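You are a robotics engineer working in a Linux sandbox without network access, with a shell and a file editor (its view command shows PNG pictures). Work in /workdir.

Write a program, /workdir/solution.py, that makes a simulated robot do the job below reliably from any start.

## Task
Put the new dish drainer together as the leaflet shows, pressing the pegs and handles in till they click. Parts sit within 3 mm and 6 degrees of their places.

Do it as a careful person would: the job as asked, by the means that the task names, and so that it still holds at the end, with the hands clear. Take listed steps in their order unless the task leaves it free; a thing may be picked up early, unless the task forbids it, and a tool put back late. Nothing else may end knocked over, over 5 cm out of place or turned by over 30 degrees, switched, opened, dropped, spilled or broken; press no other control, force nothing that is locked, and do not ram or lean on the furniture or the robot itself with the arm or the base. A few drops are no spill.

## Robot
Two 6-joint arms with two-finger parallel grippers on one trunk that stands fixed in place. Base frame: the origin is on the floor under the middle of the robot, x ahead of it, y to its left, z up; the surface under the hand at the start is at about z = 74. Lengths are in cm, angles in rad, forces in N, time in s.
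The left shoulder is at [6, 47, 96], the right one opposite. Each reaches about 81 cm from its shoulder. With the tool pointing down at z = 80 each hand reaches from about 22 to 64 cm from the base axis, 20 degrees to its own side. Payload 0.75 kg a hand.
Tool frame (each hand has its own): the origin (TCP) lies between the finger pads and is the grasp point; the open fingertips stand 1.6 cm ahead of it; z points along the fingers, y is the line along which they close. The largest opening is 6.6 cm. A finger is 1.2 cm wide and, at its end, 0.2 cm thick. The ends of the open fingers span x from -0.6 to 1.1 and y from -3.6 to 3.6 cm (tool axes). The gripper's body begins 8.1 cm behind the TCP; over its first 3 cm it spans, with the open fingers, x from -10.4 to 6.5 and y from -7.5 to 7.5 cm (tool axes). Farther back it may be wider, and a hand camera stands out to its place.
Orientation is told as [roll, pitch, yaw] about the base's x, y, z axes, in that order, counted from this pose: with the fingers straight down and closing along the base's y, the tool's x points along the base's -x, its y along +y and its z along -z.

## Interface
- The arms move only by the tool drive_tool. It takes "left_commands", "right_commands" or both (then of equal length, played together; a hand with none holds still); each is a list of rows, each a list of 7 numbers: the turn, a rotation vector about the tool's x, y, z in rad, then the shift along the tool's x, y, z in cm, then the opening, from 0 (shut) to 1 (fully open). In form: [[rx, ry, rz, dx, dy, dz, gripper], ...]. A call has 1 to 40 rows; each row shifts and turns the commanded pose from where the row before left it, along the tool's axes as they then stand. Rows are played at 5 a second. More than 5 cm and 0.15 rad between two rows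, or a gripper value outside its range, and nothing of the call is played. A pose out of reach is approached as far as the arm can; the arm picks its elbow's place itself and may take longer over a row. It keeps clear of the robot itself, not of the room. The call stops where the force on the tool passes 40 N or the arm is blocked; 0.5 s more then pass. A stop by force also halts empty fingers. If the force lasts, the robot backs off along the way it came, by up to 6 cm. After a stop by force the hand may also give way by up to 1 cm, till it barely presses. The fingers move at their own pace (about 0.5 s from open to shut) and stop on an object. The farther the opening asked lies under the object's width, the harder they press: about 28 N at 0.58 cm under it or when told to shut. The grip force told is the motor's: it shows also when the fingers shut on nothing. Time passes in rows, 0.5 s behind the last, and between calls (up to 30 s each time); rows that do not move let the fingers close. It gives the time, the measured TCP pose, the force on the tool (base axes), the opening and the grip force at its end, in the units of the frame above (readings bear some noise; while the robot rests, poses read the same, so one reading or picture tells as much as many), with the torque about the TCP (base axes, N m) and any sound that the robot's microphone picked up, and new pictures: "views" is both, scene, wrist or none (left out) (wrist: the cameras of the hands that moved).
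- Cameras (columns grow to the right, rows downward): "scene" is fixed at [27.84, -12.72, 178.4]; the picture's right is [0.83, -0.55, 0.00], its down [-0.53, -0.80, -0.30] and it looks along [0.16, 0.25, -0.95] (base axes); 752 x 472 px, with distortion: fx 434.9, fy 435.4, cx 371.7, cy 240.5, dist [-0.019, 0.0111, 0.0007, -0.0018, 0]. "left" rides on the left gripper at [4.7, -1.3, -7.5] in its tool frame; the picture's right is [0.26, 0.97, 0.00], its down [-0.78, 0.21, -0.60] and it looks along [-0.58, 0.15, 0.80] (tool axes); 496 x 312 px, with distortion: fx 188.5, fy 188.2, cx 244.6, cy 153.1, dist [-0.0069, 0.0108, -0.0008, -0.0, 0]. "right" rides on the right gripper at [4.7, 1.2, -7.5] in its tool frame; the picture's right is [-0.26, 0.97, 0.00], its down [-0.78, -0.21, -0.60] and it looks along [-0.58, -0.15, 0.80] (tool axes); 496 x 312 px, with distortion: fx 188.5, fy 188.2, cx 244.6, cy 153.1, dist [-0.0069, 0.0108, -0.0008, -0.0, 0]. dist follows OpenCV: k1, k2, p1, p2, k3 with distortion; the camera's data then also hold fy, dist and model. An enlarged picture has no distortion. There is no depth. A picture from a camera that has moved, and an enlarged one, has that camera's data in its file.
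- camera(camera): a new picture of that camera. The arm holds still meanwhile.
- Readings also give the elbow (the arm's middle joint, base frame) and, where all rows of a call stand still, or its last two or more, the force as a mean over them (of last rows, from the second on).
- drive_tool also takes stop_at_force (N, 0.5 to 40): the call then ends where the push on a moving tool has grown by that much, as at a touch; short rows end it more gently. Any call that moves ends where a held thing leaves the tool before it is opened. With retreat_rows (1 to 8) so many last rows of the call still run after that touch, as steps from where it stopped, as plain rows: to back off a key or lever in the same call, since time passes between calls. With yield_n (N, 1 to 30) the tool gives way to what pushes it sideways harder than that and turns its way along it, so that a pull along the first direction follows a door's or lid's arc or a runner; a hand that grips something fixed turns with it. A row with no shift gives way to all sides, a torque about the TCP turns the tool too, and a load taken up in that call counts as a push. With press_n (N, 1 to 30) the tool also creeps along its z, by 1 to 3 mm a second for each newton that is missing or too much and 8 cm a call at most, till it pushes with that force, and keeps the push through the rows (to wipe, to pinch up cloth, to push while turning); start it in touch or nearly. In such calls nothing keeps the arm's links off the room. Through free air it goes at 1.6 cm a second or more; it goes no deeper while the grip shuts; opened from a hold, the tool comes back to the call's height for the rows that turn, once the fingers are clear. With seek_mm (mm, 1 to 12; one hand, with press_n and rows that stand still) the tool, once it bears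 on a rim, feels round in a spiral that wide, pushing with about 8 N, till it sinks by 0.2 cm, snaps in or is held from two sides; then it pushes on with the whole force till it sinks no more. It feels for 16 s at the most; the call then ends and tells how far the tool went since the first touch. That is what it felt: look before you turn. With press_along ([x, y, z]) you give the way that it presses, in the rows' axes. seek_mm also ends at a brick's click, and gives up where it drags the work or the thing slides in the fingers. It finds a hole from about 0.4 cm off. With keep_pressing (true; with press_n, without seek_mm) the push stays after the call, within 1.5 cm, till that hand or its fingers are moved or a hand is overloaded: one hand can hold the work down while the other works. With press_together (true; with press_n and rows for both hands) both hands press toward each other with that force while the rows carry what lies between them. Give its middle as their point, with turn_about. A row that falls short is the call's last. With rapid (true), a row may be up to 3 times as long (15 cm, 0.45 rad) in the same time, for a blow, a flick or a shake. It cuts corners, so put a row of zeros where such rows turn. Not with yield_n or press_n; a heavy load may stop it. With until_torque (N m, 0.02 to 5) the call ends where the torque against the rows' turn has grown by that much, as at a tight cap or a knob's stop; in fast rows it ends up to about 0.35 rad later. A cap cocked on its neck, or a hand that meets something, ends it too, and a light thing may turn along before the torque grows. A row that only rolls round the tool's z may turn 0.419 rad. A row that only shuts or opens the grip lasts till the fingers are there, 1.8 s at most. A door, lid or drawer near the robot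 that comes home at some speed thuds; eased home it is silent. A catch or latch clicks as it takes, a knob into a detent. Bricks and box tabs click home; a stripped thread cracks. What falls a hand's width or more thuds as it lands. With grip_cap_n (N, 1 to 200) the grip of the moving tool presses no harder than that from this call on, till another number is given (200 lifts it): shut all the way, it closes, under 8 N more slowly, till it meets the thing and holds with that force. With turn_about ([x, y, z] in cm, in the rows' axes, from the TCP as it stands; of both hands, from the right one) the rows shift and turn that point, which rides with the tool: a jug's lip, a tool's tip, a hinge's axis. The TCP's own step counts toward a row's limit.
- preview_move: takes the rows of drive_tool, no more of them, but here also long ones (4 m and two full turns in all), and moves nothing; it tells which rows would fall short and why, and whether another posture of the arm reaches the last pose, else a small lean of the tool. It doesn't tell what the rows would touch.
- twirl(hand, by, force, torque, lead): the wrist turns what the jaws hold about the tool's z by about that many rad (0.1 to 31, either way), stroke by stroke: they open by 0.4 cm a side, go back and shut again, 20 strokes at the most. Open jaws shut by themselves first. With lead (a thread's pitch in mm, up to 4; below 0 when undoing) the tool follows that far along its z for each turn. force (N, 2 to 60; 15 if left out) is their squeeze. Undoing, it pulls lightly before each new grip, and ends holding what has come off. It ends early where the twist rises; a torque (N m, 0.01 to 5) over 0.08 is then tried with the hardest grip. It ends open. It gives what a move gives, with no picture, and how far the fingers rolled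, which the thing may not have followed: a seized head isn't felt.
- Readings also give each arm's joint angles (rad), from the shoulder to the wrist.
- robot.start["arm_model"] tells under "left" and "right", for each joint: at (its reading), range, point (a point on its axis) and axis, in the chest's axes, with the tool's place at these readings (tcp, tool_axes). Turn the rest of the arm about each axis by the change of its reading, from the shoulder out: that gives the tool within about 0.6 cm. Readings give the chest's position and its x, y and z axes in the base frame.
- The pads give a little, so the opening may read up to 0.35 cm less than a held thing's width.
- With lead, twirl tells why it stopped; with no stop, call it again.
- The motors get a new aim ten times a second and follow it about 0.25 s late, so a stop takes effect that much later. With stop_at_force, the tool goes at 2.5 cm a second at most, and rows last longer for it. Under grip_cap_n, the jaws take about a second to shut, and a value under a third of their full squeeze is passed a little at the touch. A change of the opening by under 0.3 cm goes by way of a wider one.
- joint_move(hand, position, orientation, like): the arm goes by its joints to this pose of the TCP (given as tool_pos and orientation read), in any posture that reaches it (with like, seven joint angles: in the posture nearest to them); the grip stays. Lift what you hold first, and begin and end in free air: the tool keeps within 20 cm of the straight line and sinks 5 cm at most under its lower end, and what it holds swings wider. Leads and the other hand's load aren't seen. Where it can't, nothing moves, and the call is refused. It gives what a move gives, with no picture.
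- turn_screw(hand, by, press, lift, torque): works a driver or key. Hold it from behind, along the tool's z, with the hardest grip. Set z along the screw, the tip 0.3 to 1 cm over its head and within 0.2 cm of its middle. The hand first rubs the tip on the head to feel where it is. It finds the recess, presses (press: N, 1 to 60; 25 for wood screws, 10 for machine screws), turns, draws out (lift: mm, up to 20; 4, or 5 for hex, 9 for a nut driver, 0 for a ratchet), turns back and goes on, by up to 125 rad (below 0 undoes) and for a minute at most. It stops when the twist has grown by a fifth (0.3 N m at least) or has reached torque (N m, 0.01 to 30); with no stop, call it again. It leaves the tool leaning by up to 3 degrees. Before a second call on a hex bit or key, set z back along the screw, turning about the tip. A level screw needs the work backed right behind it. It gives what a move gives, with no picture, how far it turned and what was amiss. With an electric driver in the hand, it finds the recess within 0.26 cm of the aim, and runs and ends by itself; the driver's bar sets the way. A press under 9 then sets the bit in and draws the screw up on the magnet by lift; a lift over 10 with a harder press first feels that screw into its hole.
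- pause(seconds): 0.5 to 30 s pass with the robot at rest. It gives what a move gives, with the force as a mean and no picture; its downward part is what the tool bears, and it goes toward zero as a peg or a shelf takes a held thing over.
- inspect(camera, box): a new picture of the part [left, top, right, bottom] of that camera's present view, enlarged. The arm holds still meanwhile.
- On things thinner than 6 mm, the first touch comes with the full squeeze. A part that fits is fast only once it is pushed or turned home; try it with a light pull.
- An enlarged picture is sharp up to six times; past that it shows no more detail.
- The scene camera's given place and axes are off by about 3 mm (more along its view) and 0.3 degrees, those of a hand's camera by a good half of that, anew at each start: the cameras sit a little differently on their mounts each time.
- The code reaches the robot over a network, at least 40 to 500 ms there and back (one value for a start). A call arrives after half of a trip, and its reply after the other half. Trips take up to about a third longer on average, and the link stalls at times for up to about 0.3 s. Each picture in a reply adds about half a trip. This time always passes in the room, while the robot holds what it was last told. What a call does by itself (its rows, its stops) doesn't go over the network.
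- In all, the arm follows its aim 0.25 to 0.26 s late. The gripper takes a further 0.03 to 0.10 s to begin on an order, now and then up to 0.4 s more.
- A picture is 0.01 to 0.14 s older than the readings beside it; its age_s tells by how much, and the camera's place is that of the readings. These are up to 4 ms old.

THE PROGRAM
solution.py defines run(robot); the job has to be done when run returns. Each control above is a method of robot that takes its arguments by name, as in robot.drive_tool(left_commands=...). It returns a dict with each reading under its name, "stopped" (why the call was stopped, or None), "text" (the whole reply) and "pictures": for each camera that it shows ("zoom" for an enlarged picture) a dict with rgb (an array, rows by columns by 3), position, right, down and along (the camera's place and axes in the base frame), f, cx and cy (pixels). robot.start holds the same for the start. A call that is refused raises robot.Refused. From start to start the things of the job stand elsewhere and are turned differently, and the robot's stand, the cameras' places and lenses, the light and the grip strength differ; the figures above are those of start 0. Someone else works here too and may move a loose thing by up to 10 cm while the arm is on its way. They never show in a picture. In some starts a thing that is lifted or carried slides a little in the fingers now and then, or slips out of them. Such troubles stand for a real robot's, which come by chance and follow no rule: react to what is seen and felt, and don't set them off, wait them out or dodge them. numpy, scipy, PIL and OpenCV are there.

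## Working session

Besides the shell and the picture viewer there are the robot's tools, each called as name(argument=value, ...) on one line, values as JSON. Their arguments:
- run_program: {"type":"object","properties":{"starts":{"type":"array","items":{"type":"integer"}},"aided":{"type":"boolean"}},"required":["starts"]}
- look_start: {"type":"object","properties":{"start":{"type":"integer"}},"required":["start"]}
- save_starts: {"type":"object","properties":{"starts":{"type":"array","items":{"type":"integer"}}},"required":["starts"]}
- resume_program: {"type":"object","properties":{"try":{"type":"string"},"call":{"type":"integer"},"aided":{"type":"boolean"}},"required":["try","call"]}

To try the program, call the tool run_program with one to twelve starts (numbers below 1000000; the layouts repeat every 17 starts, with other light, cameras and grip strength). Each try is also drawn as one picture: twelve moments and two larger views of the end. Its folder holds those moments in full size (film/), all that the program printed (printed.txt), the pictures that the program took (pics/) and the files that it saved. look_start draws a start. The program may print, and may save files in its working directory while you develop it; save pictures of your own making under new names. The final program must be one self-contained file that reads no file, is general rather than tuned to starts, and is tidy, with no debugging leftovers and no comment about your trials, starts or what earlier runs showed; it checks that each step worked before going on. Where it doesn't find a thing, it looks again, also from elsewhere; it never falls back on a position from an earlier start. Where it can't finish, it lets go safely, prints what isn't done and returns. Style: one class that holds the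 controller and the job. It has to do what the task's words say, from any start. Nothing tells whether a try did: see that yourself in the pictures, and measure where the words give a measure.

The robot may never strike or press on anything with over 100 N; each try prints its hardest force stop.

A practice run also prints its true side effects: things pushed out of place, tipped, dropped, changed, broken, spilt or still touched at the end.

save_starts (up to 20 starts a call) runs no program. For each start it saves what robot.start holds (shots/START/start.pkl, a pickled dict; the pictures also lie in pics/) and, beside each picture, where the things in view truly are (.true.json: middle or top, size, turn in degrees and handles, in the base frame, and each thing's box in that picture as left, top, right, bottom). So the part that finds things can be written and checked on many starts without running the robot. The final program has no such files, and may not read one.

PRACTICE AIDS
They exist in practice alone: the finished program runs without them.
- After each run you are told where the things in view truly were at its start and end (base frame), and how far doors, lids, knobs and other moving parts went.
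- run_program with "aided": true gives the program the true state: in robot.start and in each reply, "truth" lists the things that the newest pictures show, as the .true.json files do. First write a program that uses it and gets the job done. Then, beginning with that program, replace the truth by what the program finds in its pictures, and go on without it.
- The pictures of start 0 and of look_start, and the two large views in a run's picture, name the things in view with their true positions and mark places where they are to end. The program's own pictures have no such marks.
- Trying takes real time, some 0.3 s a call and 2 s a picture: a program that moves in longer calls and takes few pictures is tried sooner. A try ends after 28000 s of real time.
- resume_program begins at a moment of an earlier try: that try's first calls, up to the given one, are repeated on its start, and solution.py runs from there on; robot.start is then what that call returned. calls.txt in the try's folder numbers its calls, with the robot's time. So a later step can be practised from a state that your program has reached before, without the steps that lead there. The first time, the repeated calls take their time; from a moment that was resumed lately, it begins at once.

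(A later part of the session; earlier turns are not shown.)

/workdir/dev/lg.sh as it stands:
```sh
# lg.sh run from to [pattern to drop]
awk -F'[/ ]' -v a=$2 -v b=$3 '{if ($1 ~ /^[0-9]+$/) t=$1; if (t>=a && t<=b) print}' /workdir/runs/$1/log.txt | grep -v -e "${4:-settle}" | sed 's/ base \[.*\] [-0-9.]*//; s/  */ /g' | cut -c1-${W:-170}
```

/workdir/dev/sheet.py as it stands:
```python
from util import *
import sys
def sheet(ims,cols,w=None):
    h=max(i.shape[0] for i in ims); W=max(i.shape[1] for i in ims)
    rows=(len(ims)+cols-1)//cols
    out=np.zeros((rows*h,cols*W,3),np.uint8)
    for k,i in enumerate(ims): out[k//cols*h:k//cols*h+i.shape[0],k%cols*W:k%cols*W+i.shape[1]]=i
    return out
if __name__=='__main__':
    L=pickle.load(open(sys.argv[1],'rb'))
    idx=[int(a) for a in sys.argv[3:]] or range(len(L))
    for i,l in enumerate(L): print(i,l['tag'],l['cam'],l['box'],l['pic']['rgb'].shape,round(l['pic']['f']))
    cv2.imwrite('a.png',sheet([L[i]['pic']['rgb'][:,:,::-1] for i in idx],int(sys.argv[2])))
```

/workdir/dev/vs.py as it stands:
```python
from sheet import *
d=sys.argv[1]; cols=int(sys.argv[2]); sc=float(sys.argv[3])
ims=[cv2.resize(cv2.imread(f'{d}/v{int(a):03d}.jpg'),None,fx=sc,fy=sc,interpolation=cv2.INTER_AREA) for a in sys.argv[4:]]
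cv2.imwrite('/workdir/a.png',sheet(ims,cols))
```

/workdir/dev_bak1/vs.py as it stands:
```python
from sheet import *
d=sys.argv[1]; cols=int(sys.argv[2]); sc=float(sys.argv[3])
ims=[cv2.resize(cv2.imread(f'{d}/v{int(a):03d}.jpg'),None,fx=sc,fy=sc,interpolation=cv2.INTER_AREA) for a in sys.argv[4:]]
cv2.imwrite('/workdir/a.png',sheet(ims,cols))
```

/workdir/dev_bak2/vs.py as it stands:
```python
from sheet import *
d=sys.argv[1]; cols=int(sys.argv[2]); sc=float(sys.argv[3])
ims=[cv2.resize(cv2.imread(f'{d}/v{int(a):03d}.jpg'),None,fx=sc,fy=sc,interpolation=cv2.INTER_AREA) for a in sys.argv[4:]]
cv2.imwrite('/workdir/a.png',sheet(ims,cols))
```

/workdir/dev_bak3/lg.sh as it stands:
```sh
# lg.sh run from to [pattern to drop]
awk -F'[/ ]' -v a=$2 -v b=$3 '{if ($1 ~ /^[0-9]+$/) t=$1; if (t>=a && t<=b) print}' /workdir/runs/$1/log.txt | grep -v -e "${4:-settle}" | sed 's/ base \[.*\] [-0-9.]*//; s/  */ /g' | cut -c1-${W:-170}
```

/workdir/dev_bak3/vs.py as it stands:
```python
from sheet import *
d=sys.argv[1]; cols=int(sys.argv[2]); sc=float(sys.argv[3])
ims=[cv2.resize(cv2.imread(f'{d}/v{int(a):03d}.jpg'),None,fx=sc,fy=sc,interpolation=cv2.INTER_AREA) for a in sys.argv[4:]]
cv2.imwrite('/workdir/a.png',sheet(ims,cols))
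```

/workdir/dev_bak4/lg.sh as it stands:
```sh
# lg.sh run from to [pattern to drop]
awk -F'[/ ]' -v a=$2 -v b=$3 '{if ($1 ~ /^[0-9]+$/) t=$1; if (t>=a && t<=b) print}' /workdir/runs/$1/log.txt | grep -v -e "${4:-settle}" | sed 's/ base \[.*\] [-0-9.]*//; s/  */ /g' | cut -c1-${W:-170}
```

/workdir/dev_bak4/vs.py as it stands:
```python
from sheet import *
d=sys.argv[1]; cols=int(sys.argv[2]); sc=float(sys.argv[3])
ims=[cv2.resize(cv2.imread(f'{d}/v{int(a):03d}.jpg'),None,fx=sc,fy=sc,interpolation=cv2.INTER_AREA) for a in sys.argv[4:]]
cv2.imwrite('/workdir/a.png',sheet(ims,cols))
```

```bash
cd /workdir; W=200 sh dev/lg.sh 029_start41 670 830 | head -60; echo; W=200 sh dev/lg.sh 029_start43 555 706
```

```text
674/327 held 0.43 [-0.05 0.06 0.01 | -0.4 -0.2 1.0] 0.70 [-0.77 0.06 -0.13 | -0.4 -8.1 0.5] 
674/327 hand base 0.55 [0.72 -0.45 -0.16 | -3.9 -0.3 2.3] #75
674/327 over 1 [-0.14 -0.08 1.37 | -0.5 0.4 -0.2] TRUE d [-0.14 -0.03] z 1.5 yaw -1 tilt 1 
677/328 down [-0.11 0.01 0.68 | 0.1 -0.1 0.1] TRUE d [-0.14 -0.03] z 0.8 yaw 0 tilt 1 
678/329 touch [-0.12 0. ] [-0.19 -0.13 0.24 | -0.2 0.1 -0.3] TRUE d [-0.24 -0.04] z 0.3 yaw 0 tilt 1 
678/330 held 0.47 [-0.08 0.13 0.00 | -1.1 -0.2 0.9] 0.80 [-0.92 0.14 -0.06 | -1.2 -9.8 0.3] 
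678/330 hand base 0.56 [0.60 -0.42 -0.16 | -3.8 -1.4 2.0] #76
678/330 touching [-0.08 -0.02 0.18 | 1.6 -2.0 -0.2] TRUE d [-0.24 -0.04] z 0.3 yaw 0 tilt 1 
 TEXT heard: snap
682/331 push 6 [-0.19 -0.12 -0.13 | -0.2 0.0 0.1] TRUE d [-0.14 -0.03] z 0.0 yaw 0 tilt 0 
684/332 eased [-0.18 -0.07 -0.13 | -0.0 0.2 0.1] TRUE d [-0.14 -0.03] z 0.0 yaw 0 tilt 0 
686/333 eased [-0.17 -0.09 -0.13 | -0.2 0.1 0.1] TRUE d [-0.14 -0.03] z 0.0 yaw 0 tilt 0 
686/333 RESULT handle 1 
 TEXT heard: pop
691/336 hand base 0.64 [0.73 -0.40 -0.13 | -4.4 -0.0 1.6] #77
691/336 CHECK handle 0.83 [-0.00 -0.01 -0.00 | -0.1 -0.3 0.1] 0.83 TRUE d [-0.14 -0.03] z 0.0 yaw 0 tilt 0 #78
694/338 hand base 0.64 [0.78 -0.30 0.03 | -4.7 -0.6 1.9] #79
696/340 hand base 0.70 [0.83 -0.34 0.03 | -4.2 -0.3 2.3] #80
696/340 part 0.82 [0.00 -0.01 -0.00 | -0.2 -0.4 0.1] 
703/343 grip 0.85 32.80 
708/346 held 0.41 [0.14 0.03 0.07 | 0.0 0.5 0.7] 0.42 [0.13 0.03 0.06 | 0.0 -0.8 0.5] 
708/346 hand base 0.42 [0.68 -0.59 -0.74 | -2.8 -1.8 0.8] #81
708/346 TROUBLE the base is not where it was 
714/348 survey base 0.31 [38.93 14.46] -96.99 
714/348 survey hoop_tray 0.66 [52.36 45.5 ] -4.00 
714/348 survey peg_tray 0.74 [ 51.41 -16.24] 0.33 
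714/348 view #82
727/350 survey base 0.31 [38.93 14.46] -96.97 
727/350 view #83
727/351 hand hoop_tray 0.00 [0.46 1.03 -0.42 | 5.7 1.8 4.3] #84
727/351 survey base 0.11 [38.21 13.09] -96.98 
727/351 view #85
740/353 survey base 0.31 [39. 14.51] -97.46 
740/353 view #86
740/354 hand hoop_tray 0.39 [0.70 1.11 -0.33 | 5.9 1.0 4.6] #87
740/354 survey base 0.11 [38.93 13.12] -96.43 
740/354 view #88
751/356 survey base 0.34 [38.92 14.44] -96.91 
751/356 view #89
766/359 held 0.43 [0.15 0.12 0.05 | -0.8 0.5 1.0] 0.44 [0.15 0.12 0.05 | -0.8 -0.2 1.0] 
766/359 hand base 0.62 [2.93 0.63 -0.40 | -2.7 -1.5 1.6] #90
770/361 held 0.35 [0.13 0.02 0.05 | 0.0 0.4 0.8] 0.39 [-0.05 -0.32 0.27 | 3.0 0.4 0.2] 
770/361 hand base 0.39 [2.71 1.34 0.13 | -2.9 -2.5 2.5] #91
779/366 held 0.25 [0.11 -0.10 0.02 | 0.2 0.4 0.0] 0.37 [0.56 -0.40 -0.41 | 3.6 3.8 -0.5] 
779/366 hand base 0.36 [2.73 1.39 0.15 | -3.2 -3.6 2.7] #92
789/370 over 0 [-0.01 0.27 2.21 | 0.4 -0.3 0.5] TRUE d [0.99 0.61] z 2.3 yaw 0 tilt 29 
791/371 down [-0.03 -0.10 0.68 | -0.3 -0.0 0.3] TRUE d [0.99 1.53] z 1.6 yaw -4 tilt 53 
793/372 touch [0. 0.] [0.02 -0.08 0.62 | -0.3 -0.0 0.3] TRUE d [1.09 1.54] z 1.6 yaw -4 tilt 54 
793/373 held 0.30 [-0.25 -0.11 0.03 | 0.5 -1.0 0.5] 0.30 [-0.25 -0.19 0.15 | 1.4 -0.8 -0.5] 
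793/373 hand base 0.18 [3.32 1.67 -0.40 | -2.1 -3.8 0.7] #93
793/373 TROUBLE the base is not where it was 
803/376 survey base 0.18 [37.81 13.73] -93.70 
803/376 survey hoop_tray 0.66 [52.36 45.5 ] -4.01 
803/376 survey peg_tray 0.73 [ 51.64 -17.45] 2.69 
803/376 view #94
814/378 survey base 0.18 [37.82 13.73] -93.71 
814/378 view #95
814/379 hand hoop_tray 0.00 [0.70 1.11 -0.33 | 5.9 1.0 4.6] #96
814/379 survey base 0.14 [38.17 14.74] -93.91 
814/379 view #97

559/277 grip 0.85 29.00 
566/280 held 0.70 [0.06 -0.17 0.08 | 1.9 0.1 -0.6] 0.77 [0.09 -0.19 0.34 | 1.8 0.9 -0.7] 
566/280 hand base 0.68 [-1.30 0.10 -0.37 | -5.5 1.4 1.7] #72
570/282 held 0.68 [0.05 -0.19 0.07 | 2.1 -0.1 -0.2] 0.83 [0.09 -0.21 0.38 | 2.0 0.6 -0.6] 
570/282 hand base 0.48 [-1.48 0.15 -0.39 | -6.9 1.1 3.0] #73
576/286 held 0.69 [0.05 -0.21 0.09 | 2.2 -0.1 -0.1] 0.82 [0.08 -0.21 0.39 | 1.9 0.4 -0.5] 
576/286 hand base 0.50 [-1.47 0.02 -0.65 | -6.1 2.4 3.0] #74
576/286 over 0 [-0.08 0.05 1.24 | 1.1 0.8 -0.2] TRUE d [0.46 0.36] z 1.3 yaw 1 tilt 2 
579/287 down [0.23 -0.08 1.21 | -0.3 -0.3 0.1] TRUE d [0.34 0.32] z 1.3 yaw 0 tilt 1 
581/288 touch [0. 0.] [-0.01 -0.01 1.13 | -0.1 0.0 0.2] TRUE d [0.15 0.43] z 1.2 yaw 0 tilt 0 
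581/289 held 0.67 [-0.01 -0.25 0.09 | 2.6 -0.4 -0.3] 0.81 [0.01 -0.25 0.41 | 2.3 -0.3 -0.7] 
581/289 hand base 0.69 [-1.49 0.27 -1.69 | -6.6 3.0 2.9] #75
581/289 touching [0.02 0.15 0.09 | -0.8 0.1 0.1] TRUE d [0.15 0.43] z 1.2 yaw 0 tilt 0 
584/290 push 6 [0.00 -0.10 0.03 | -0.3 0.1 0.1] TRUE d [0.17 0.21] z 1.2 yaw 0 tilt 3 
586/291 push 9 [-0.13 -0.23 -0.02 | -0.6 0.2 0.1] TRUE d [-0.05 0.19] z 1.2 yaw 0 tilt 4 
588/292 push 12 [-1.42 -1.49 -1.93 | -0.8 2.6 -1.2] TRUE d [-0.02 -1.58] z 0.2 yaw 0 tilt 40 
589/294 held 0.44 [-0.14 -0.09 -0.03 | 0.9 -0.7 0.9] 0.47 [-0.35 -0.43 0.16 | 3.8 -3.6 -0.4] 
589/294 hand base 0.36 [-1.43 0.67 -3.04 | -6.4 3.8 5.8] #76
589/294 seated [-1.35 -0.92 -2.82 | 1.6 3.1 0.5] TRUE d [-0.02 -1.58] z 0.2 yaw 0 tilt 41 
595/297 held 0.24 [-0.12 -0.12 -0.02 | 1.2 -0.6 0.7] 0.26 [-0.12 -0.13 -0.05 | 1.5 -0.8 0.8] 
595/297 hand base 0.23 [-1.67 0.07 -3.18 | -8.4 4.4 5.3] #77
595/297 TROUBLE the base is not where it was 
605/300 survey base 0.61 [37.03 3.26] -34.52 
605/300 survey hoop_tray 0.49 [47.16 37. ] -5.18 
605/300 survey peg_tray 0.66 [ 44.54 -28.07] -0.23 
605/300 view #78
615/302 held 0.24 [-0.11 -0.14 -0.01 | 1.5 -0.5 0.5] 0.37 [0.02 -0.58 -0.18 | 5.9 2.1 -0.5] 
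615/302 hand base 0.55 [-1.45 0.09 -0.56 | -5.6 1.4 2.2] #79
618/304 held 0.37 [-0.04 -0.12 -0.02 | 0.7 -0.3 2.1] 0.49 [-0.08 -0.15 -1.18 | 3.5 6.1 1.2] 
618/304 hand base 0.57 [-0.41 0.99 -1.62 | -9.6 2.1 3.9] #80
628/309 held 0.32 [0.16 -0.13 -0.00 | 1.4 0.5 0.2] 0.41 [-0.27 -0.05 -1.08 | 2.6 3.4 1.8] 
628/309 hand base 0.41 [-0.44 1.37 -1.60 | -10.6 1.3 4.8] #81
628/309 TROUBLE the base is not where it was 
637/312 survey base 0.57 [36.95 3.16] -35.03 
637/312 survey hoop_tray 0.49 [47.16 36.99] -5.17 
637/312 survey peg_tray 0.66 [ 44.54 -28.07] -0.24 
637/312 view #82
646/314 held 0.14 [-0.01 0.02 -0.00 | -0.1 -0.0 0.3] 0.32 [0.33 -0.13 -1.73 | 3.8 11.8 1.7] 
646/314 hand peg_tray 0.71 [-1.57 -0.19 -0.22 | -5.3 0.3 4.6] #83
650/316 held 0.26 [-0.01 0.13 0.01 | -0.3 -0.1 0.3] 0.36 [0.30 -0.02 -0.35 | 2.2 6.8 1.3] 
650/316 hand peg_tray 0.50 [-1.12 0.12 -0.12 | -6.0 0.9 5.6] #84
657/320 held 0.22 [-0.01 0.03 0.00 | 0.1 -0.0 0.2] 0.47 [0.75 -0.17 -0.61 | 4.7 13.0 1.0] 
657/320 hand peg_tray 0.57 [-1.20 0.54 0.27 | -6.7 1.6 5.6] #85
662/322 over 0 [-0.10 0.01 1.72 | 0.2 0.0 0.1] TRUE d [-1.13 1.42] z 5.3 yaw -22 tilt 121 
664/323 down [0.00 0.30 1.01 | 0.3 -0.1 0.4] TRUE d [-1.03 1.62] z 4.6 yaw -22 tilt 121 
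666/324 touch [0. 0.] [-0.42 0.09 0.69 | 0.0 0.9 0.3] TRUE d [-1.33 1.42] z 4.3 yaw -21 tilt 121 
666/325 held 0.31 [-0.01 -0.21 0.00 | 1.8 -0.1 1.3] 0.52 [1.10 -0.28 -2.19 | 6.3 14.6 1.8] 
666/325 hand peg_tray 0.49 [-0.96 0.51 0.06 | -6.1 1.1 6.1] #86
666/325 touching [-1.30 -0.08 1.62 | -0.3 2.2 -0.6] TRUE d [-1.33 1.42] z 4.3 yaw -21 tilt 121 
670/328 held 0.16 [-0.07 -0.11 -0.01 | 1.4 -0.1 -0.0] 0.41 [1.15 -0.37 -2.26 | 7.4 14.0 2.0] 
670/328 hand peg_tray 0.56 [-0.64 0.58 0.22 | -5.7 2.4 5.6] #87
 TEXT right hand out of reach, approached as far as the arm can: row 1 (row 1: the arm can't take that pose from this posture; short by 0.5 cm and 0.017 rad)
672/329 TROUBLE the right arm fell short 
680/332 survey base 0.57 [36.95 3.16] -35.03 
680/332 survey hoop_tray 0.49 [47.16 37. ] 174.83 
680/332 survey peg_tray 0.66 [ 44.54 -28.07] -0.25 
680/332 view #88
694/334 held 0.08 [0.00 -0.01 0.00 | 0.1 -0.0 -0.0] 0.32 [1.15 -0.67 -2.13 | 9.4 18.0 0.7] 
694/334 hand peg_tray 0.44 [0.62 -0.14 0.94 | -6.4 1.8 5.8] #89
698/336 held 0.21 [-0.02 0.18 0.00 | -0.8 -0.1 0.8] 0.43 [1.34 -0.60 -3.60 | 10.8 27.7 0.6] 
698/336 hand peg_tray 0.53 [-0.46 -0.55 1.00 | -9.4 3.8 4.0] #90
 TEXT right hand out of reach, approached as far as the arm can: row 11 (row 11: joint 2 at its end (1 is at the shoulder); short by 0.7 cm and 0.017 rad)
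701/337 TROUBLE the right arm fell short 
 TEXT right hand out of reach, approached as far as the arm can: row 8 (row 8: joint 5 at its end (1 is at the shoulder); short by 0.7 cm and 0.0 rad)
704/338 TROUBLE the right arm fell short 
 TEXT right hand out of reach, approached as far as the arm can: row 3 (row 3: joint 5 at its end (1 is at the shoulder); short by 0.5 cm and 0.0 rad)
705/339 TROUBLE the right arm fell short 
 TEXT right hand out of reach, approached as far as the arm can: row 3 (row 3: joint 5 at its end (1 is at the shoulder); short by 0.6 cm and 0.0 rad)
706/340 TROUBLE the right arm fell short 
 TEXT right hand out of reach, approached as far as the arm can: row 2 (row 2: joint 5 at its end (1 is at the shoulder); short by 0.7 cm and 0.0 rad)
```

View /workdir/runs/029_start43/film.png

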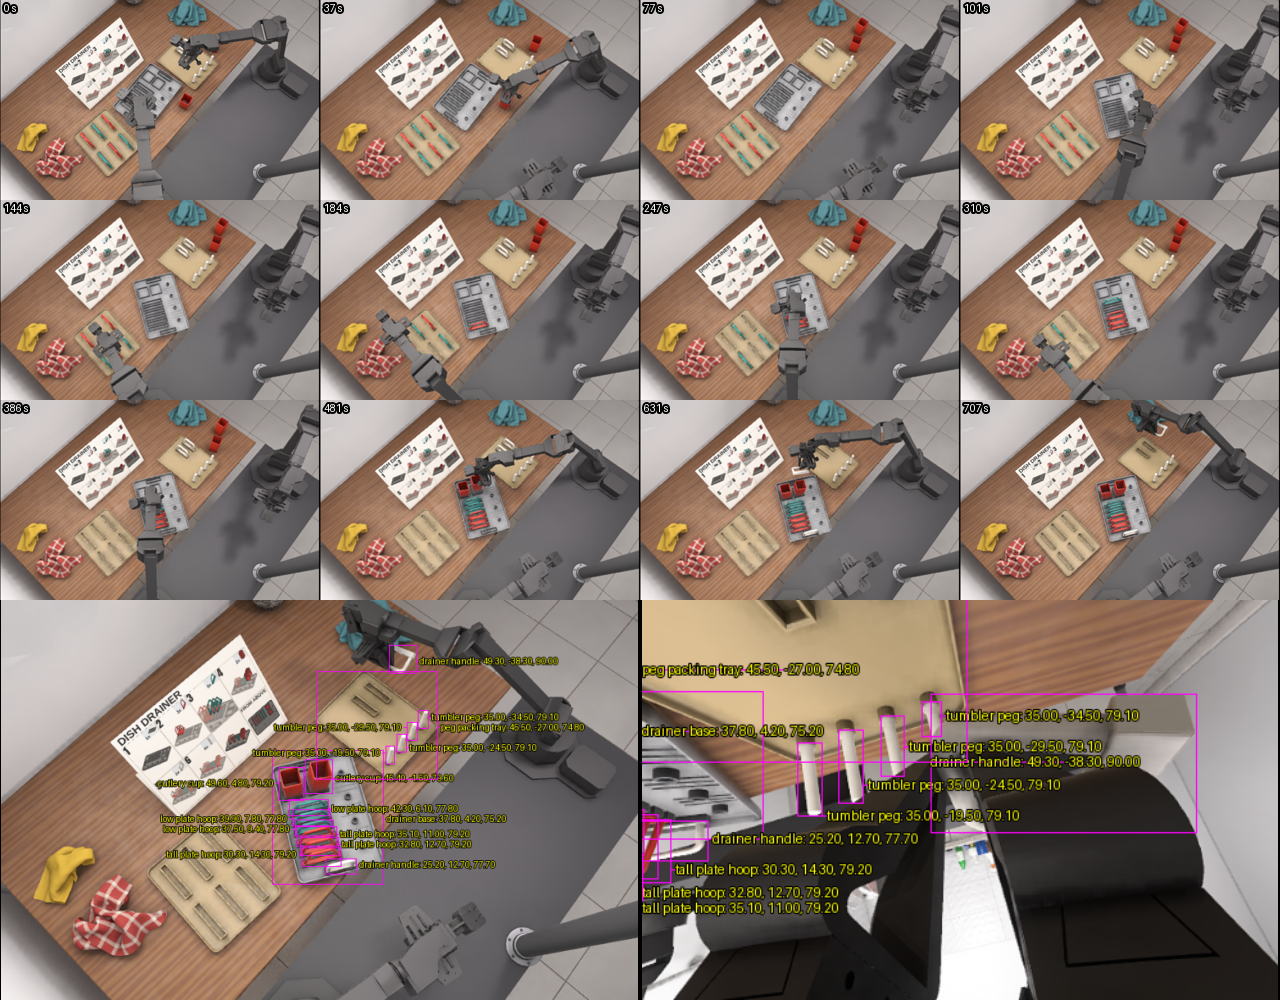

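```bash
cd /workdir; python dev/vs.py runs/029_start43 2 0.7 72 73 74 75; cp a.png b.png; python dev/vs.py runs/029_start41 2 0.7 76 78 81 82
```

```text
(no output)
```

View /workdir/b.png

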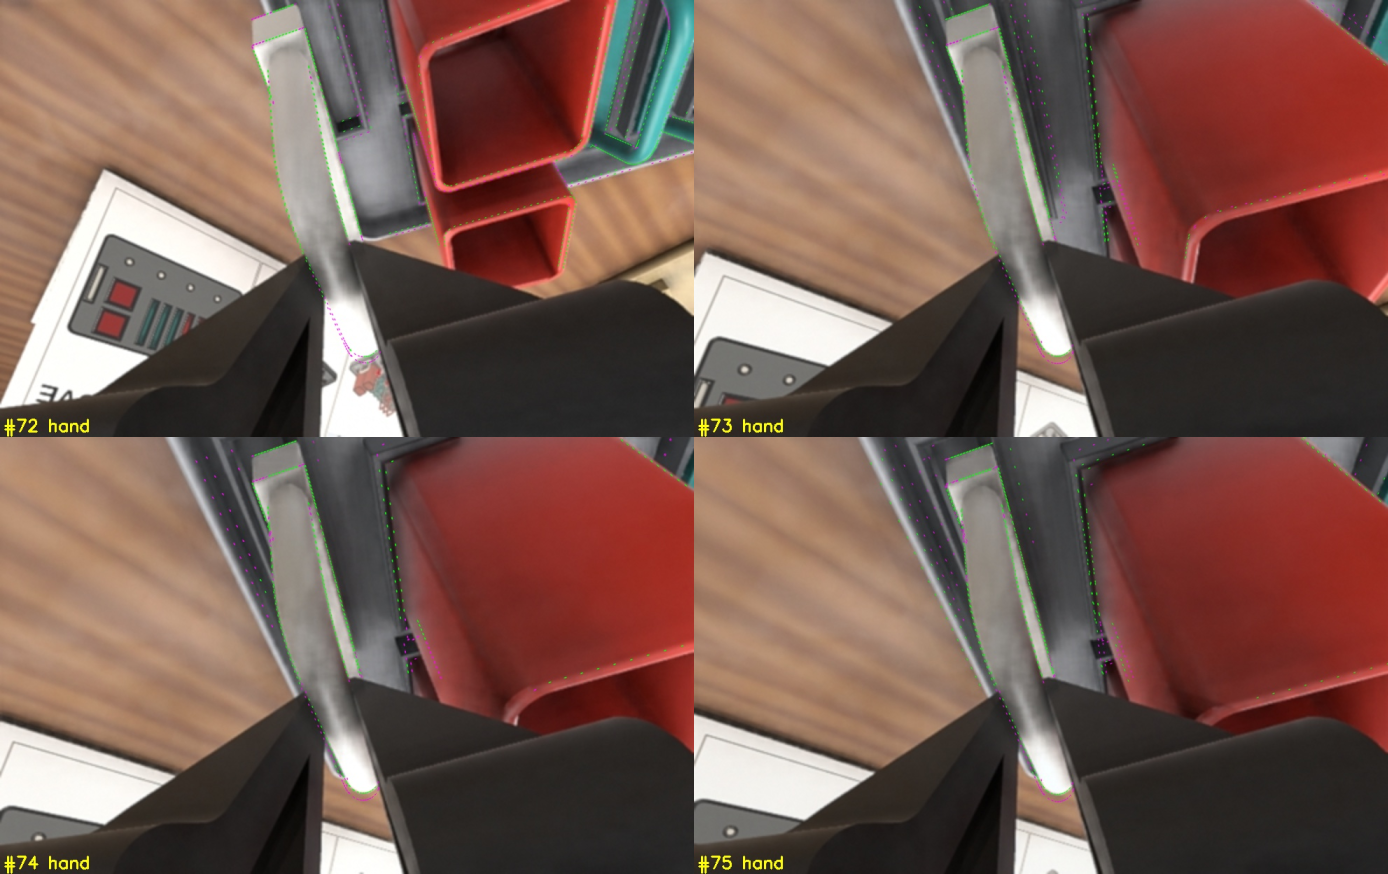

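View /workdir/a.png

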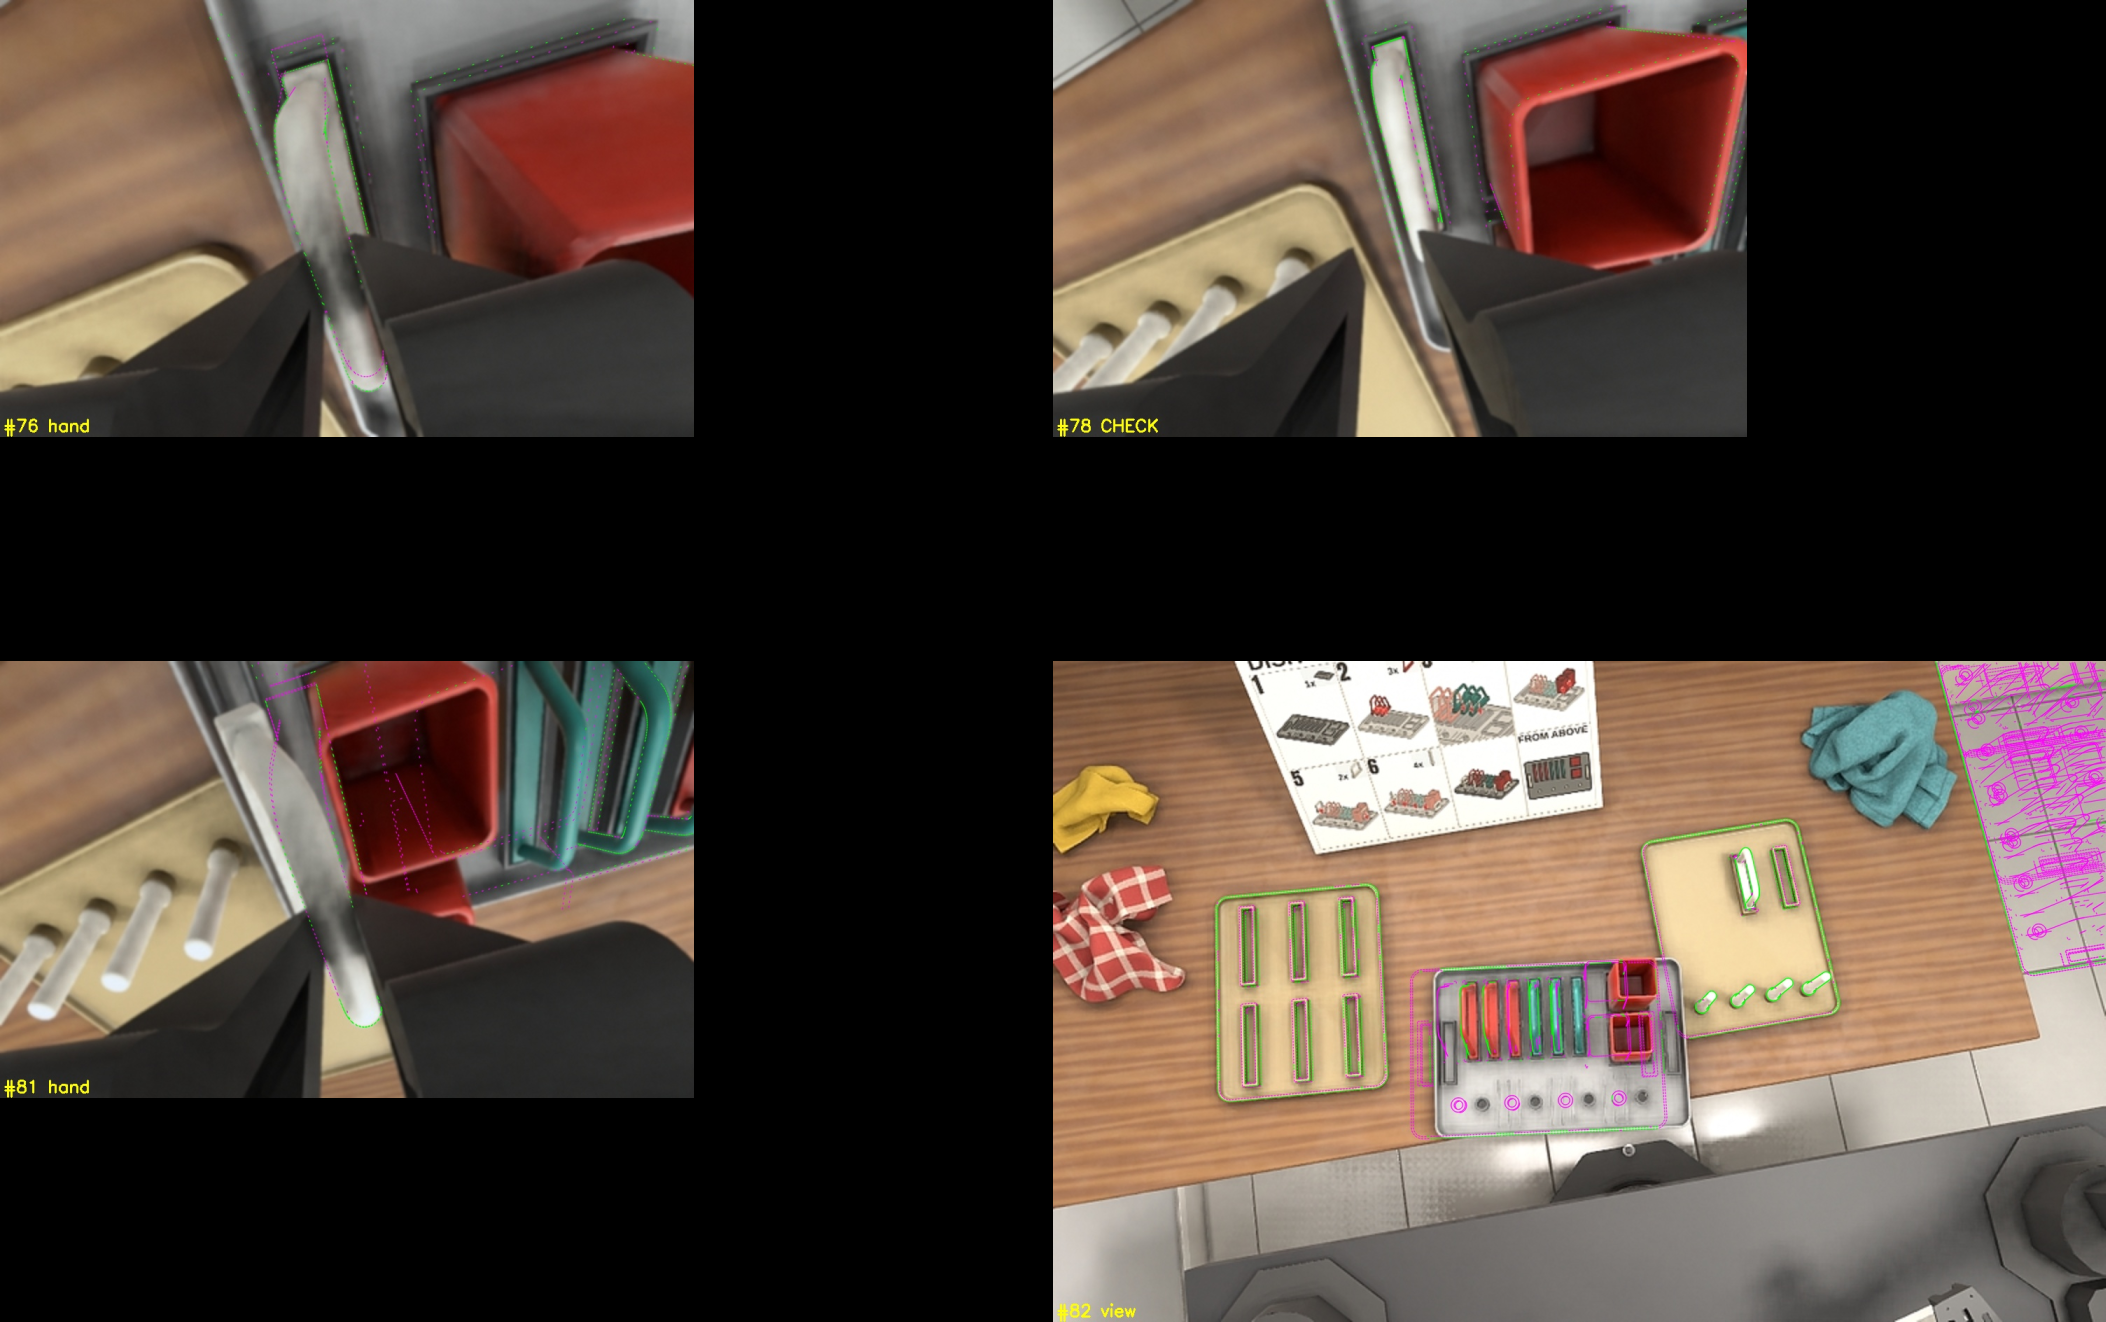

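```bash
cd /workdir; sed -n 332,337p runs/029_start41/calls.txt | cut -c1-250; echo; W=190 sh dev/lg.sh 029_start44 545 700 | grep -v survey | head -70
```

```text
332 684.4 s drive_tool
333 686.3 s drive_tool
334 687.7 s drive_tool
335 690.8 s drive_tool
336 690.9 s inspect
337 693.6 s drive_tool

547/270 held 0.83 [-0.00 -0.02 0.04 | 0.1 -0.3 -0.1] 0.84 [-0.01 -0.02 0.05 | 0.1 -0.6 -0.1] 
547/270 hand base 0.67 [-1.03 -0.30 0.03 | 0.6 2.9 -1.1] #65
550/272 held 0.77 [-0.00 -0.02 0.04 | 0.1 -0.4 -0.1] 0.78 [-0.01 -0.03 0.05 | 0.1 -0.6 -0.1] 
550/272 hand base 0.63 [-1.06 -0.46 -0.16 | 0.5 2.0 -1.4] #66
553/274 held 0.80 [-0.01 -0.04 -0.04 | 0.2 -0.5 0.3] 0.80 [-0.02 -0.04 -0.10 | 0.3 -1.0 0.2] 
553/274 hand base 0.58 [-0.97 -0.50 -0.18 | 0.6 2.2 -1.2] #67
553/274 over 0 [0.10 0.05 1.86 | 0.3 -0.3 -0.1] TRUE d [0.14 0.1 ] z 1.9 yaw 0 tilt 1 
556/275 down [-0.08 0.03 0.87 | -0.1 -0.1 0.0] TRUE d [0.04 0.1 ] z 1.0 yaw 0 tilt 1 
558/276 touch [0. 0.] [-0.23 -0.14 0.35 | -0.4 0.6 -0.2] TRUE d [-0.07 -0.1 ] z 0.5 yaw 0 tilt 0 
558/277 held 0.80 [-0.12 0.02 0.04 | -0.2 -1.0 0.1] 0.85 [-0.19 0.02 0.06 | -0.2 -2.7 0.2] 
558/277 hand base 0.69 [-0.93 -0.34 -0.19 | -1.4 2.5 -1.4] #68
558/277 touching [-0.05 -0.13 0.28 | -1.6 -1.1 -0.1] TRUE d [-0.07 -0.1 ] z 0.5 yaw 0 tilt 0 
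 TEXT heard: snap
561/278 push 6 [-0.25 -0.33 -0.16 | -0.4 0.7 -0.4] TRUE d [-0.07 -0.1 ] z 0.0 yaw 0 tilt 2 
564/279 eased [-0.16 -0.07 -0.17 | -0.2 0.4 -0.3] TRUE d [-0.07 -0. ] z 0.0 yaw 0 tilt 0 
566/280 eased [-0.15 -0.08 -0.17 | -0.4 0.1 -0.4] TRUE d [-0.07 -0. ] z 0.0 yaw 0 tilt 0 
566/280 RESULT handle 0 
 TEXT heard: pop
570/283 hand base 0.68 [-0.88 -0.43 -0.14 | 1.1 2.3 -0.8] #69
570/283 CHECK handle 0.82 [-0.00 -0.03 0.00 | -0.3 -0.4 0.0] 0.83 TRUE d [-0.07 -0. ] z 0.0 yaw 0 tilt 0 #70
572/285 hand base 0.67 [-0.84 -0.54 -0.11 | 1.0 2.8 -1.1] #71
575/287 hand base 0.77 [-0.87 -0.58 -0.23 | 0.5 2.4 -1.1] #72
575/287 part 0.86 [0.00 -0.01 -0.00 | -0.1 -0.2 0.1] 
582/290 grip 0.87 27.30 
 TEXT heard: snap
 TEXT heard: pop, thud
587/293 held 0.27 [0.20 0.01 0.05 | 0.1 0.8 0.8] 0.36 [-1.10 -0.34 1.11 | 2.5 -9.9 -0.0] 
587/293 hand base 0.47 [-0.45 -0.57 0.25 | 1.2 3.7 -1.8] #73
591/295 held 0.20 [-0.02 0.03 0.01 | 0.3 -0.1 0.2] 0.42 [-1.39 -0.65 1.00 | 5.2 -9.3 -1.3] 
591/295 hand base 0.30 [0.22 0.65 0.64 | 5.6 -1.0 0.5] #74
591/295 TROUBLE the base is not where it was 
600/298 view #75
608/300 held 0.26 [0.01 -0.05 -0.02 | 0.1 0.0 -1.3] 0.49 [-0.97 -0.66 0.70 | 5.3 -6.2 -1.8] 
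608/300 hand base 0.75 [-0.79 0.08 0.08 | 1.2 2.5 -0.5] #76
612/302 held 0.46 [-0.28 -0.24 0.05 | 2.5 -1.1 0.4] 0.52 [-0.61 -0.64 0.40 | 5.6 -3.3 -1.2] 
612/302 hand base 0.65 [-0.84 -0.09 -0.19 | 1.3 2.0 -0.6] #77
621/307 held 0.67 [-0.03 -0.18 0.00 | 2.3 -0.4 -0.3] 0.58 [-0.05 -0.51 -0.22 | 4.7 -0.9 -0.9] 
621/307 hand base 0.58 [-0.81 -0.17 -0.22 | 1.0 2.1 -0.8] #78
626/309 over 0 [0.03 0.07 1.81 | -0.0 -0.0 -0.2] TRUE d [ 0.33 -1.12] z 2.0 yaw -4 tilt 28 
628/310 down [0.30 -0.09 0.85 | -0.1 -0.4 0.1] TRUE d [ 0.52 -1.33] z 1.1 yaw -3 tilt 29 
630/311 touch [0. 0.] [-0.34 -0.35 0.45 | -0.4 0.7 -0.1] TRUE d [-0.09 -1.61] z 0.8 yaw -3 tilt 29 
630/312 held 0.46 [-0.02 0.14 0.02 | -0.7 -0.1 0.2] 0.54 [0.41 0.31 -0.52 | -2.5 4.8 -1.1] 
630/312 hand base 0.60 [-0.88 -0.26 -0.16 | 0.5 2.0 -1.3] #79
630/312 touching [-0.81 -0.02 0.97 | 3.9 5.4 1.2] TRUE d [-0.09 -1.61] z 0.8 yaw -3 tilt 29 
634/315 held 0.49 [0.14 0.28 0.01 | -1.9 0.0 0.7] 0.56 [0.11 0.47 -0.47 | -2.7 -1.0 0.1] 
634/315 hand base 0.68 [-0.85 -0.24 -0.20 | 0.6 2.0 -1.2] #80
637/317 held 0.18 [0.01 -0.04 -0.01 | 0.4 0.1 -0.5] 0.39 [0.76 0.63 -0.97 | -4.3 5.9 0.8] 
637/317 hand base 0.68 [-0.83 -0.34 -0.28 | 0.6 2.6 -1.4] #81
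642/319 over 1 [0.16 -0.11 1.84 | 0.0 0.1 0.0] TRUE d [ 1.11 -1.85] z 1.8 yaw -8 tilt 37 
644/320 down [0.20 0.13 1.03 | 0.1 -0.4 0.0] TRUE d [ 1.21 -1.65] z 0.9 yaw -8 tilt 37 
646/321 touch [0.12 0. ] [-0.14 -0.04 0.79 | 0.0 0.6 -0.3] TRUE d [ 0.91 -1.84] z 0.6 yaw -8 tilt 37 
648/322 touch [0.12 0. ] [-0.05 -0.05 0.59 | -0.0 0.4 -0.2] TRUE d [ 1.01 -1.85] z 0.4 yaw -8 tilt 37 
648/323 held 0.20 [-0.02 0.04 0.01 | 0.1 -0.1 -0.2] 0.48 [1.06 0.97 -1.13 | -7.7 7.2 1.1] 
648/323 hand base 0.71 [-0.46 -0.70 -0.35 | -1.0 3.9 -1.6] #82
648/323 touching [0.16 0.08 0.54 | 1.3 1.5 0.2] TRUE d [ 1.01 -1.85] z 0.4 yaw -8 tilt 37 
652/324 push 6 [-0.28 -0.00 0.16 | -0.3 0.6 -0.1] TRUE d [ 0.51 -1.83] z 0.2 yaw -9 tilt 39 
654/325 push 9 [-0.41 0.01 -0.47 | -0.3 0.8 -0.1] TRUE d [ 0.4 -2.02] z -0.2 yaw -11 tilt 45 
656/326 push 12 [-0.65 -0.30 -1.44 | -0.7 1.4 -0.8] TRUE d [-0.02 -2.61] z -0.8 yaw -13 tilt 55 
659/327 push 15 [-0.35 -0.10 -1.63 | -0.2 1.0 -0.6] TRUE d [ 0.07 -2.71] z -0.9 yaw -13 tilt 58 
662/328 push 18 [-0.26 0.05 -1.68 | 0.3 0.6 -0.8] TRUE d [ 0.07 -2.71] z -0.9 yaw -13 tilt 59 
663/330 held 0.33 [0.02 -0.06 0.00 | 0.5 -0.0 0.3] 0.26 [1.20 0.99 -1.04 | -7.7 6.7 0.9] 
663/330 hand base 0.63 [-0.88 -0.62 -0.32 | -1.5 4.4 -1.8] #83
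663/330 seated [0.68 -1.33 -2.06 | -8.7 -6.7 -2.0] TRUE d [ 0.08 -2.61] z -0.8 yaw -13 tilt 59 
668/333 held 0.29 [-0.01 -0.08 0.01 | 1.0 -0.0 0.8] 0.31 [-0.26 -0.15 0.21 | 1.7 -3.0 0.8] 
668/333 hand base 0.65 [-0.82 -0.11 -0.03 | -1.7 4.8 -1.7] #84
672/335 held 0.54 [-0.00 0.03 0.00 | 0.1 0.0 1.2] 0.59 [0.23 -0.34 -0.28 | 4.1 -0.3 0.7] 
672/335 hand base 0.58 [-1.20 -0.25 -0.27 | 0.4 2.0 -1.1] #85
677/337 over 2 [-0.02 0.21 1.78 | -0.0 -0.1 -0.0] TRUE d [ 0.42 -1.52] z 2.5 yaw 2 tilt 49 
679/338 down [0.08 0.09 0.88 | -0.2 -0.1 -0.3] TRUE d [ 0.51 -1.63] z 1.5 yaw 2 tilt 49 
681/339 touch [0. 0.13] [-0.25 -0.03 0.62 | -0.3 0.4 0.2] TRUE d [ 0.21 -1.72] z 1.3 yaw 3 tilt 49 
```

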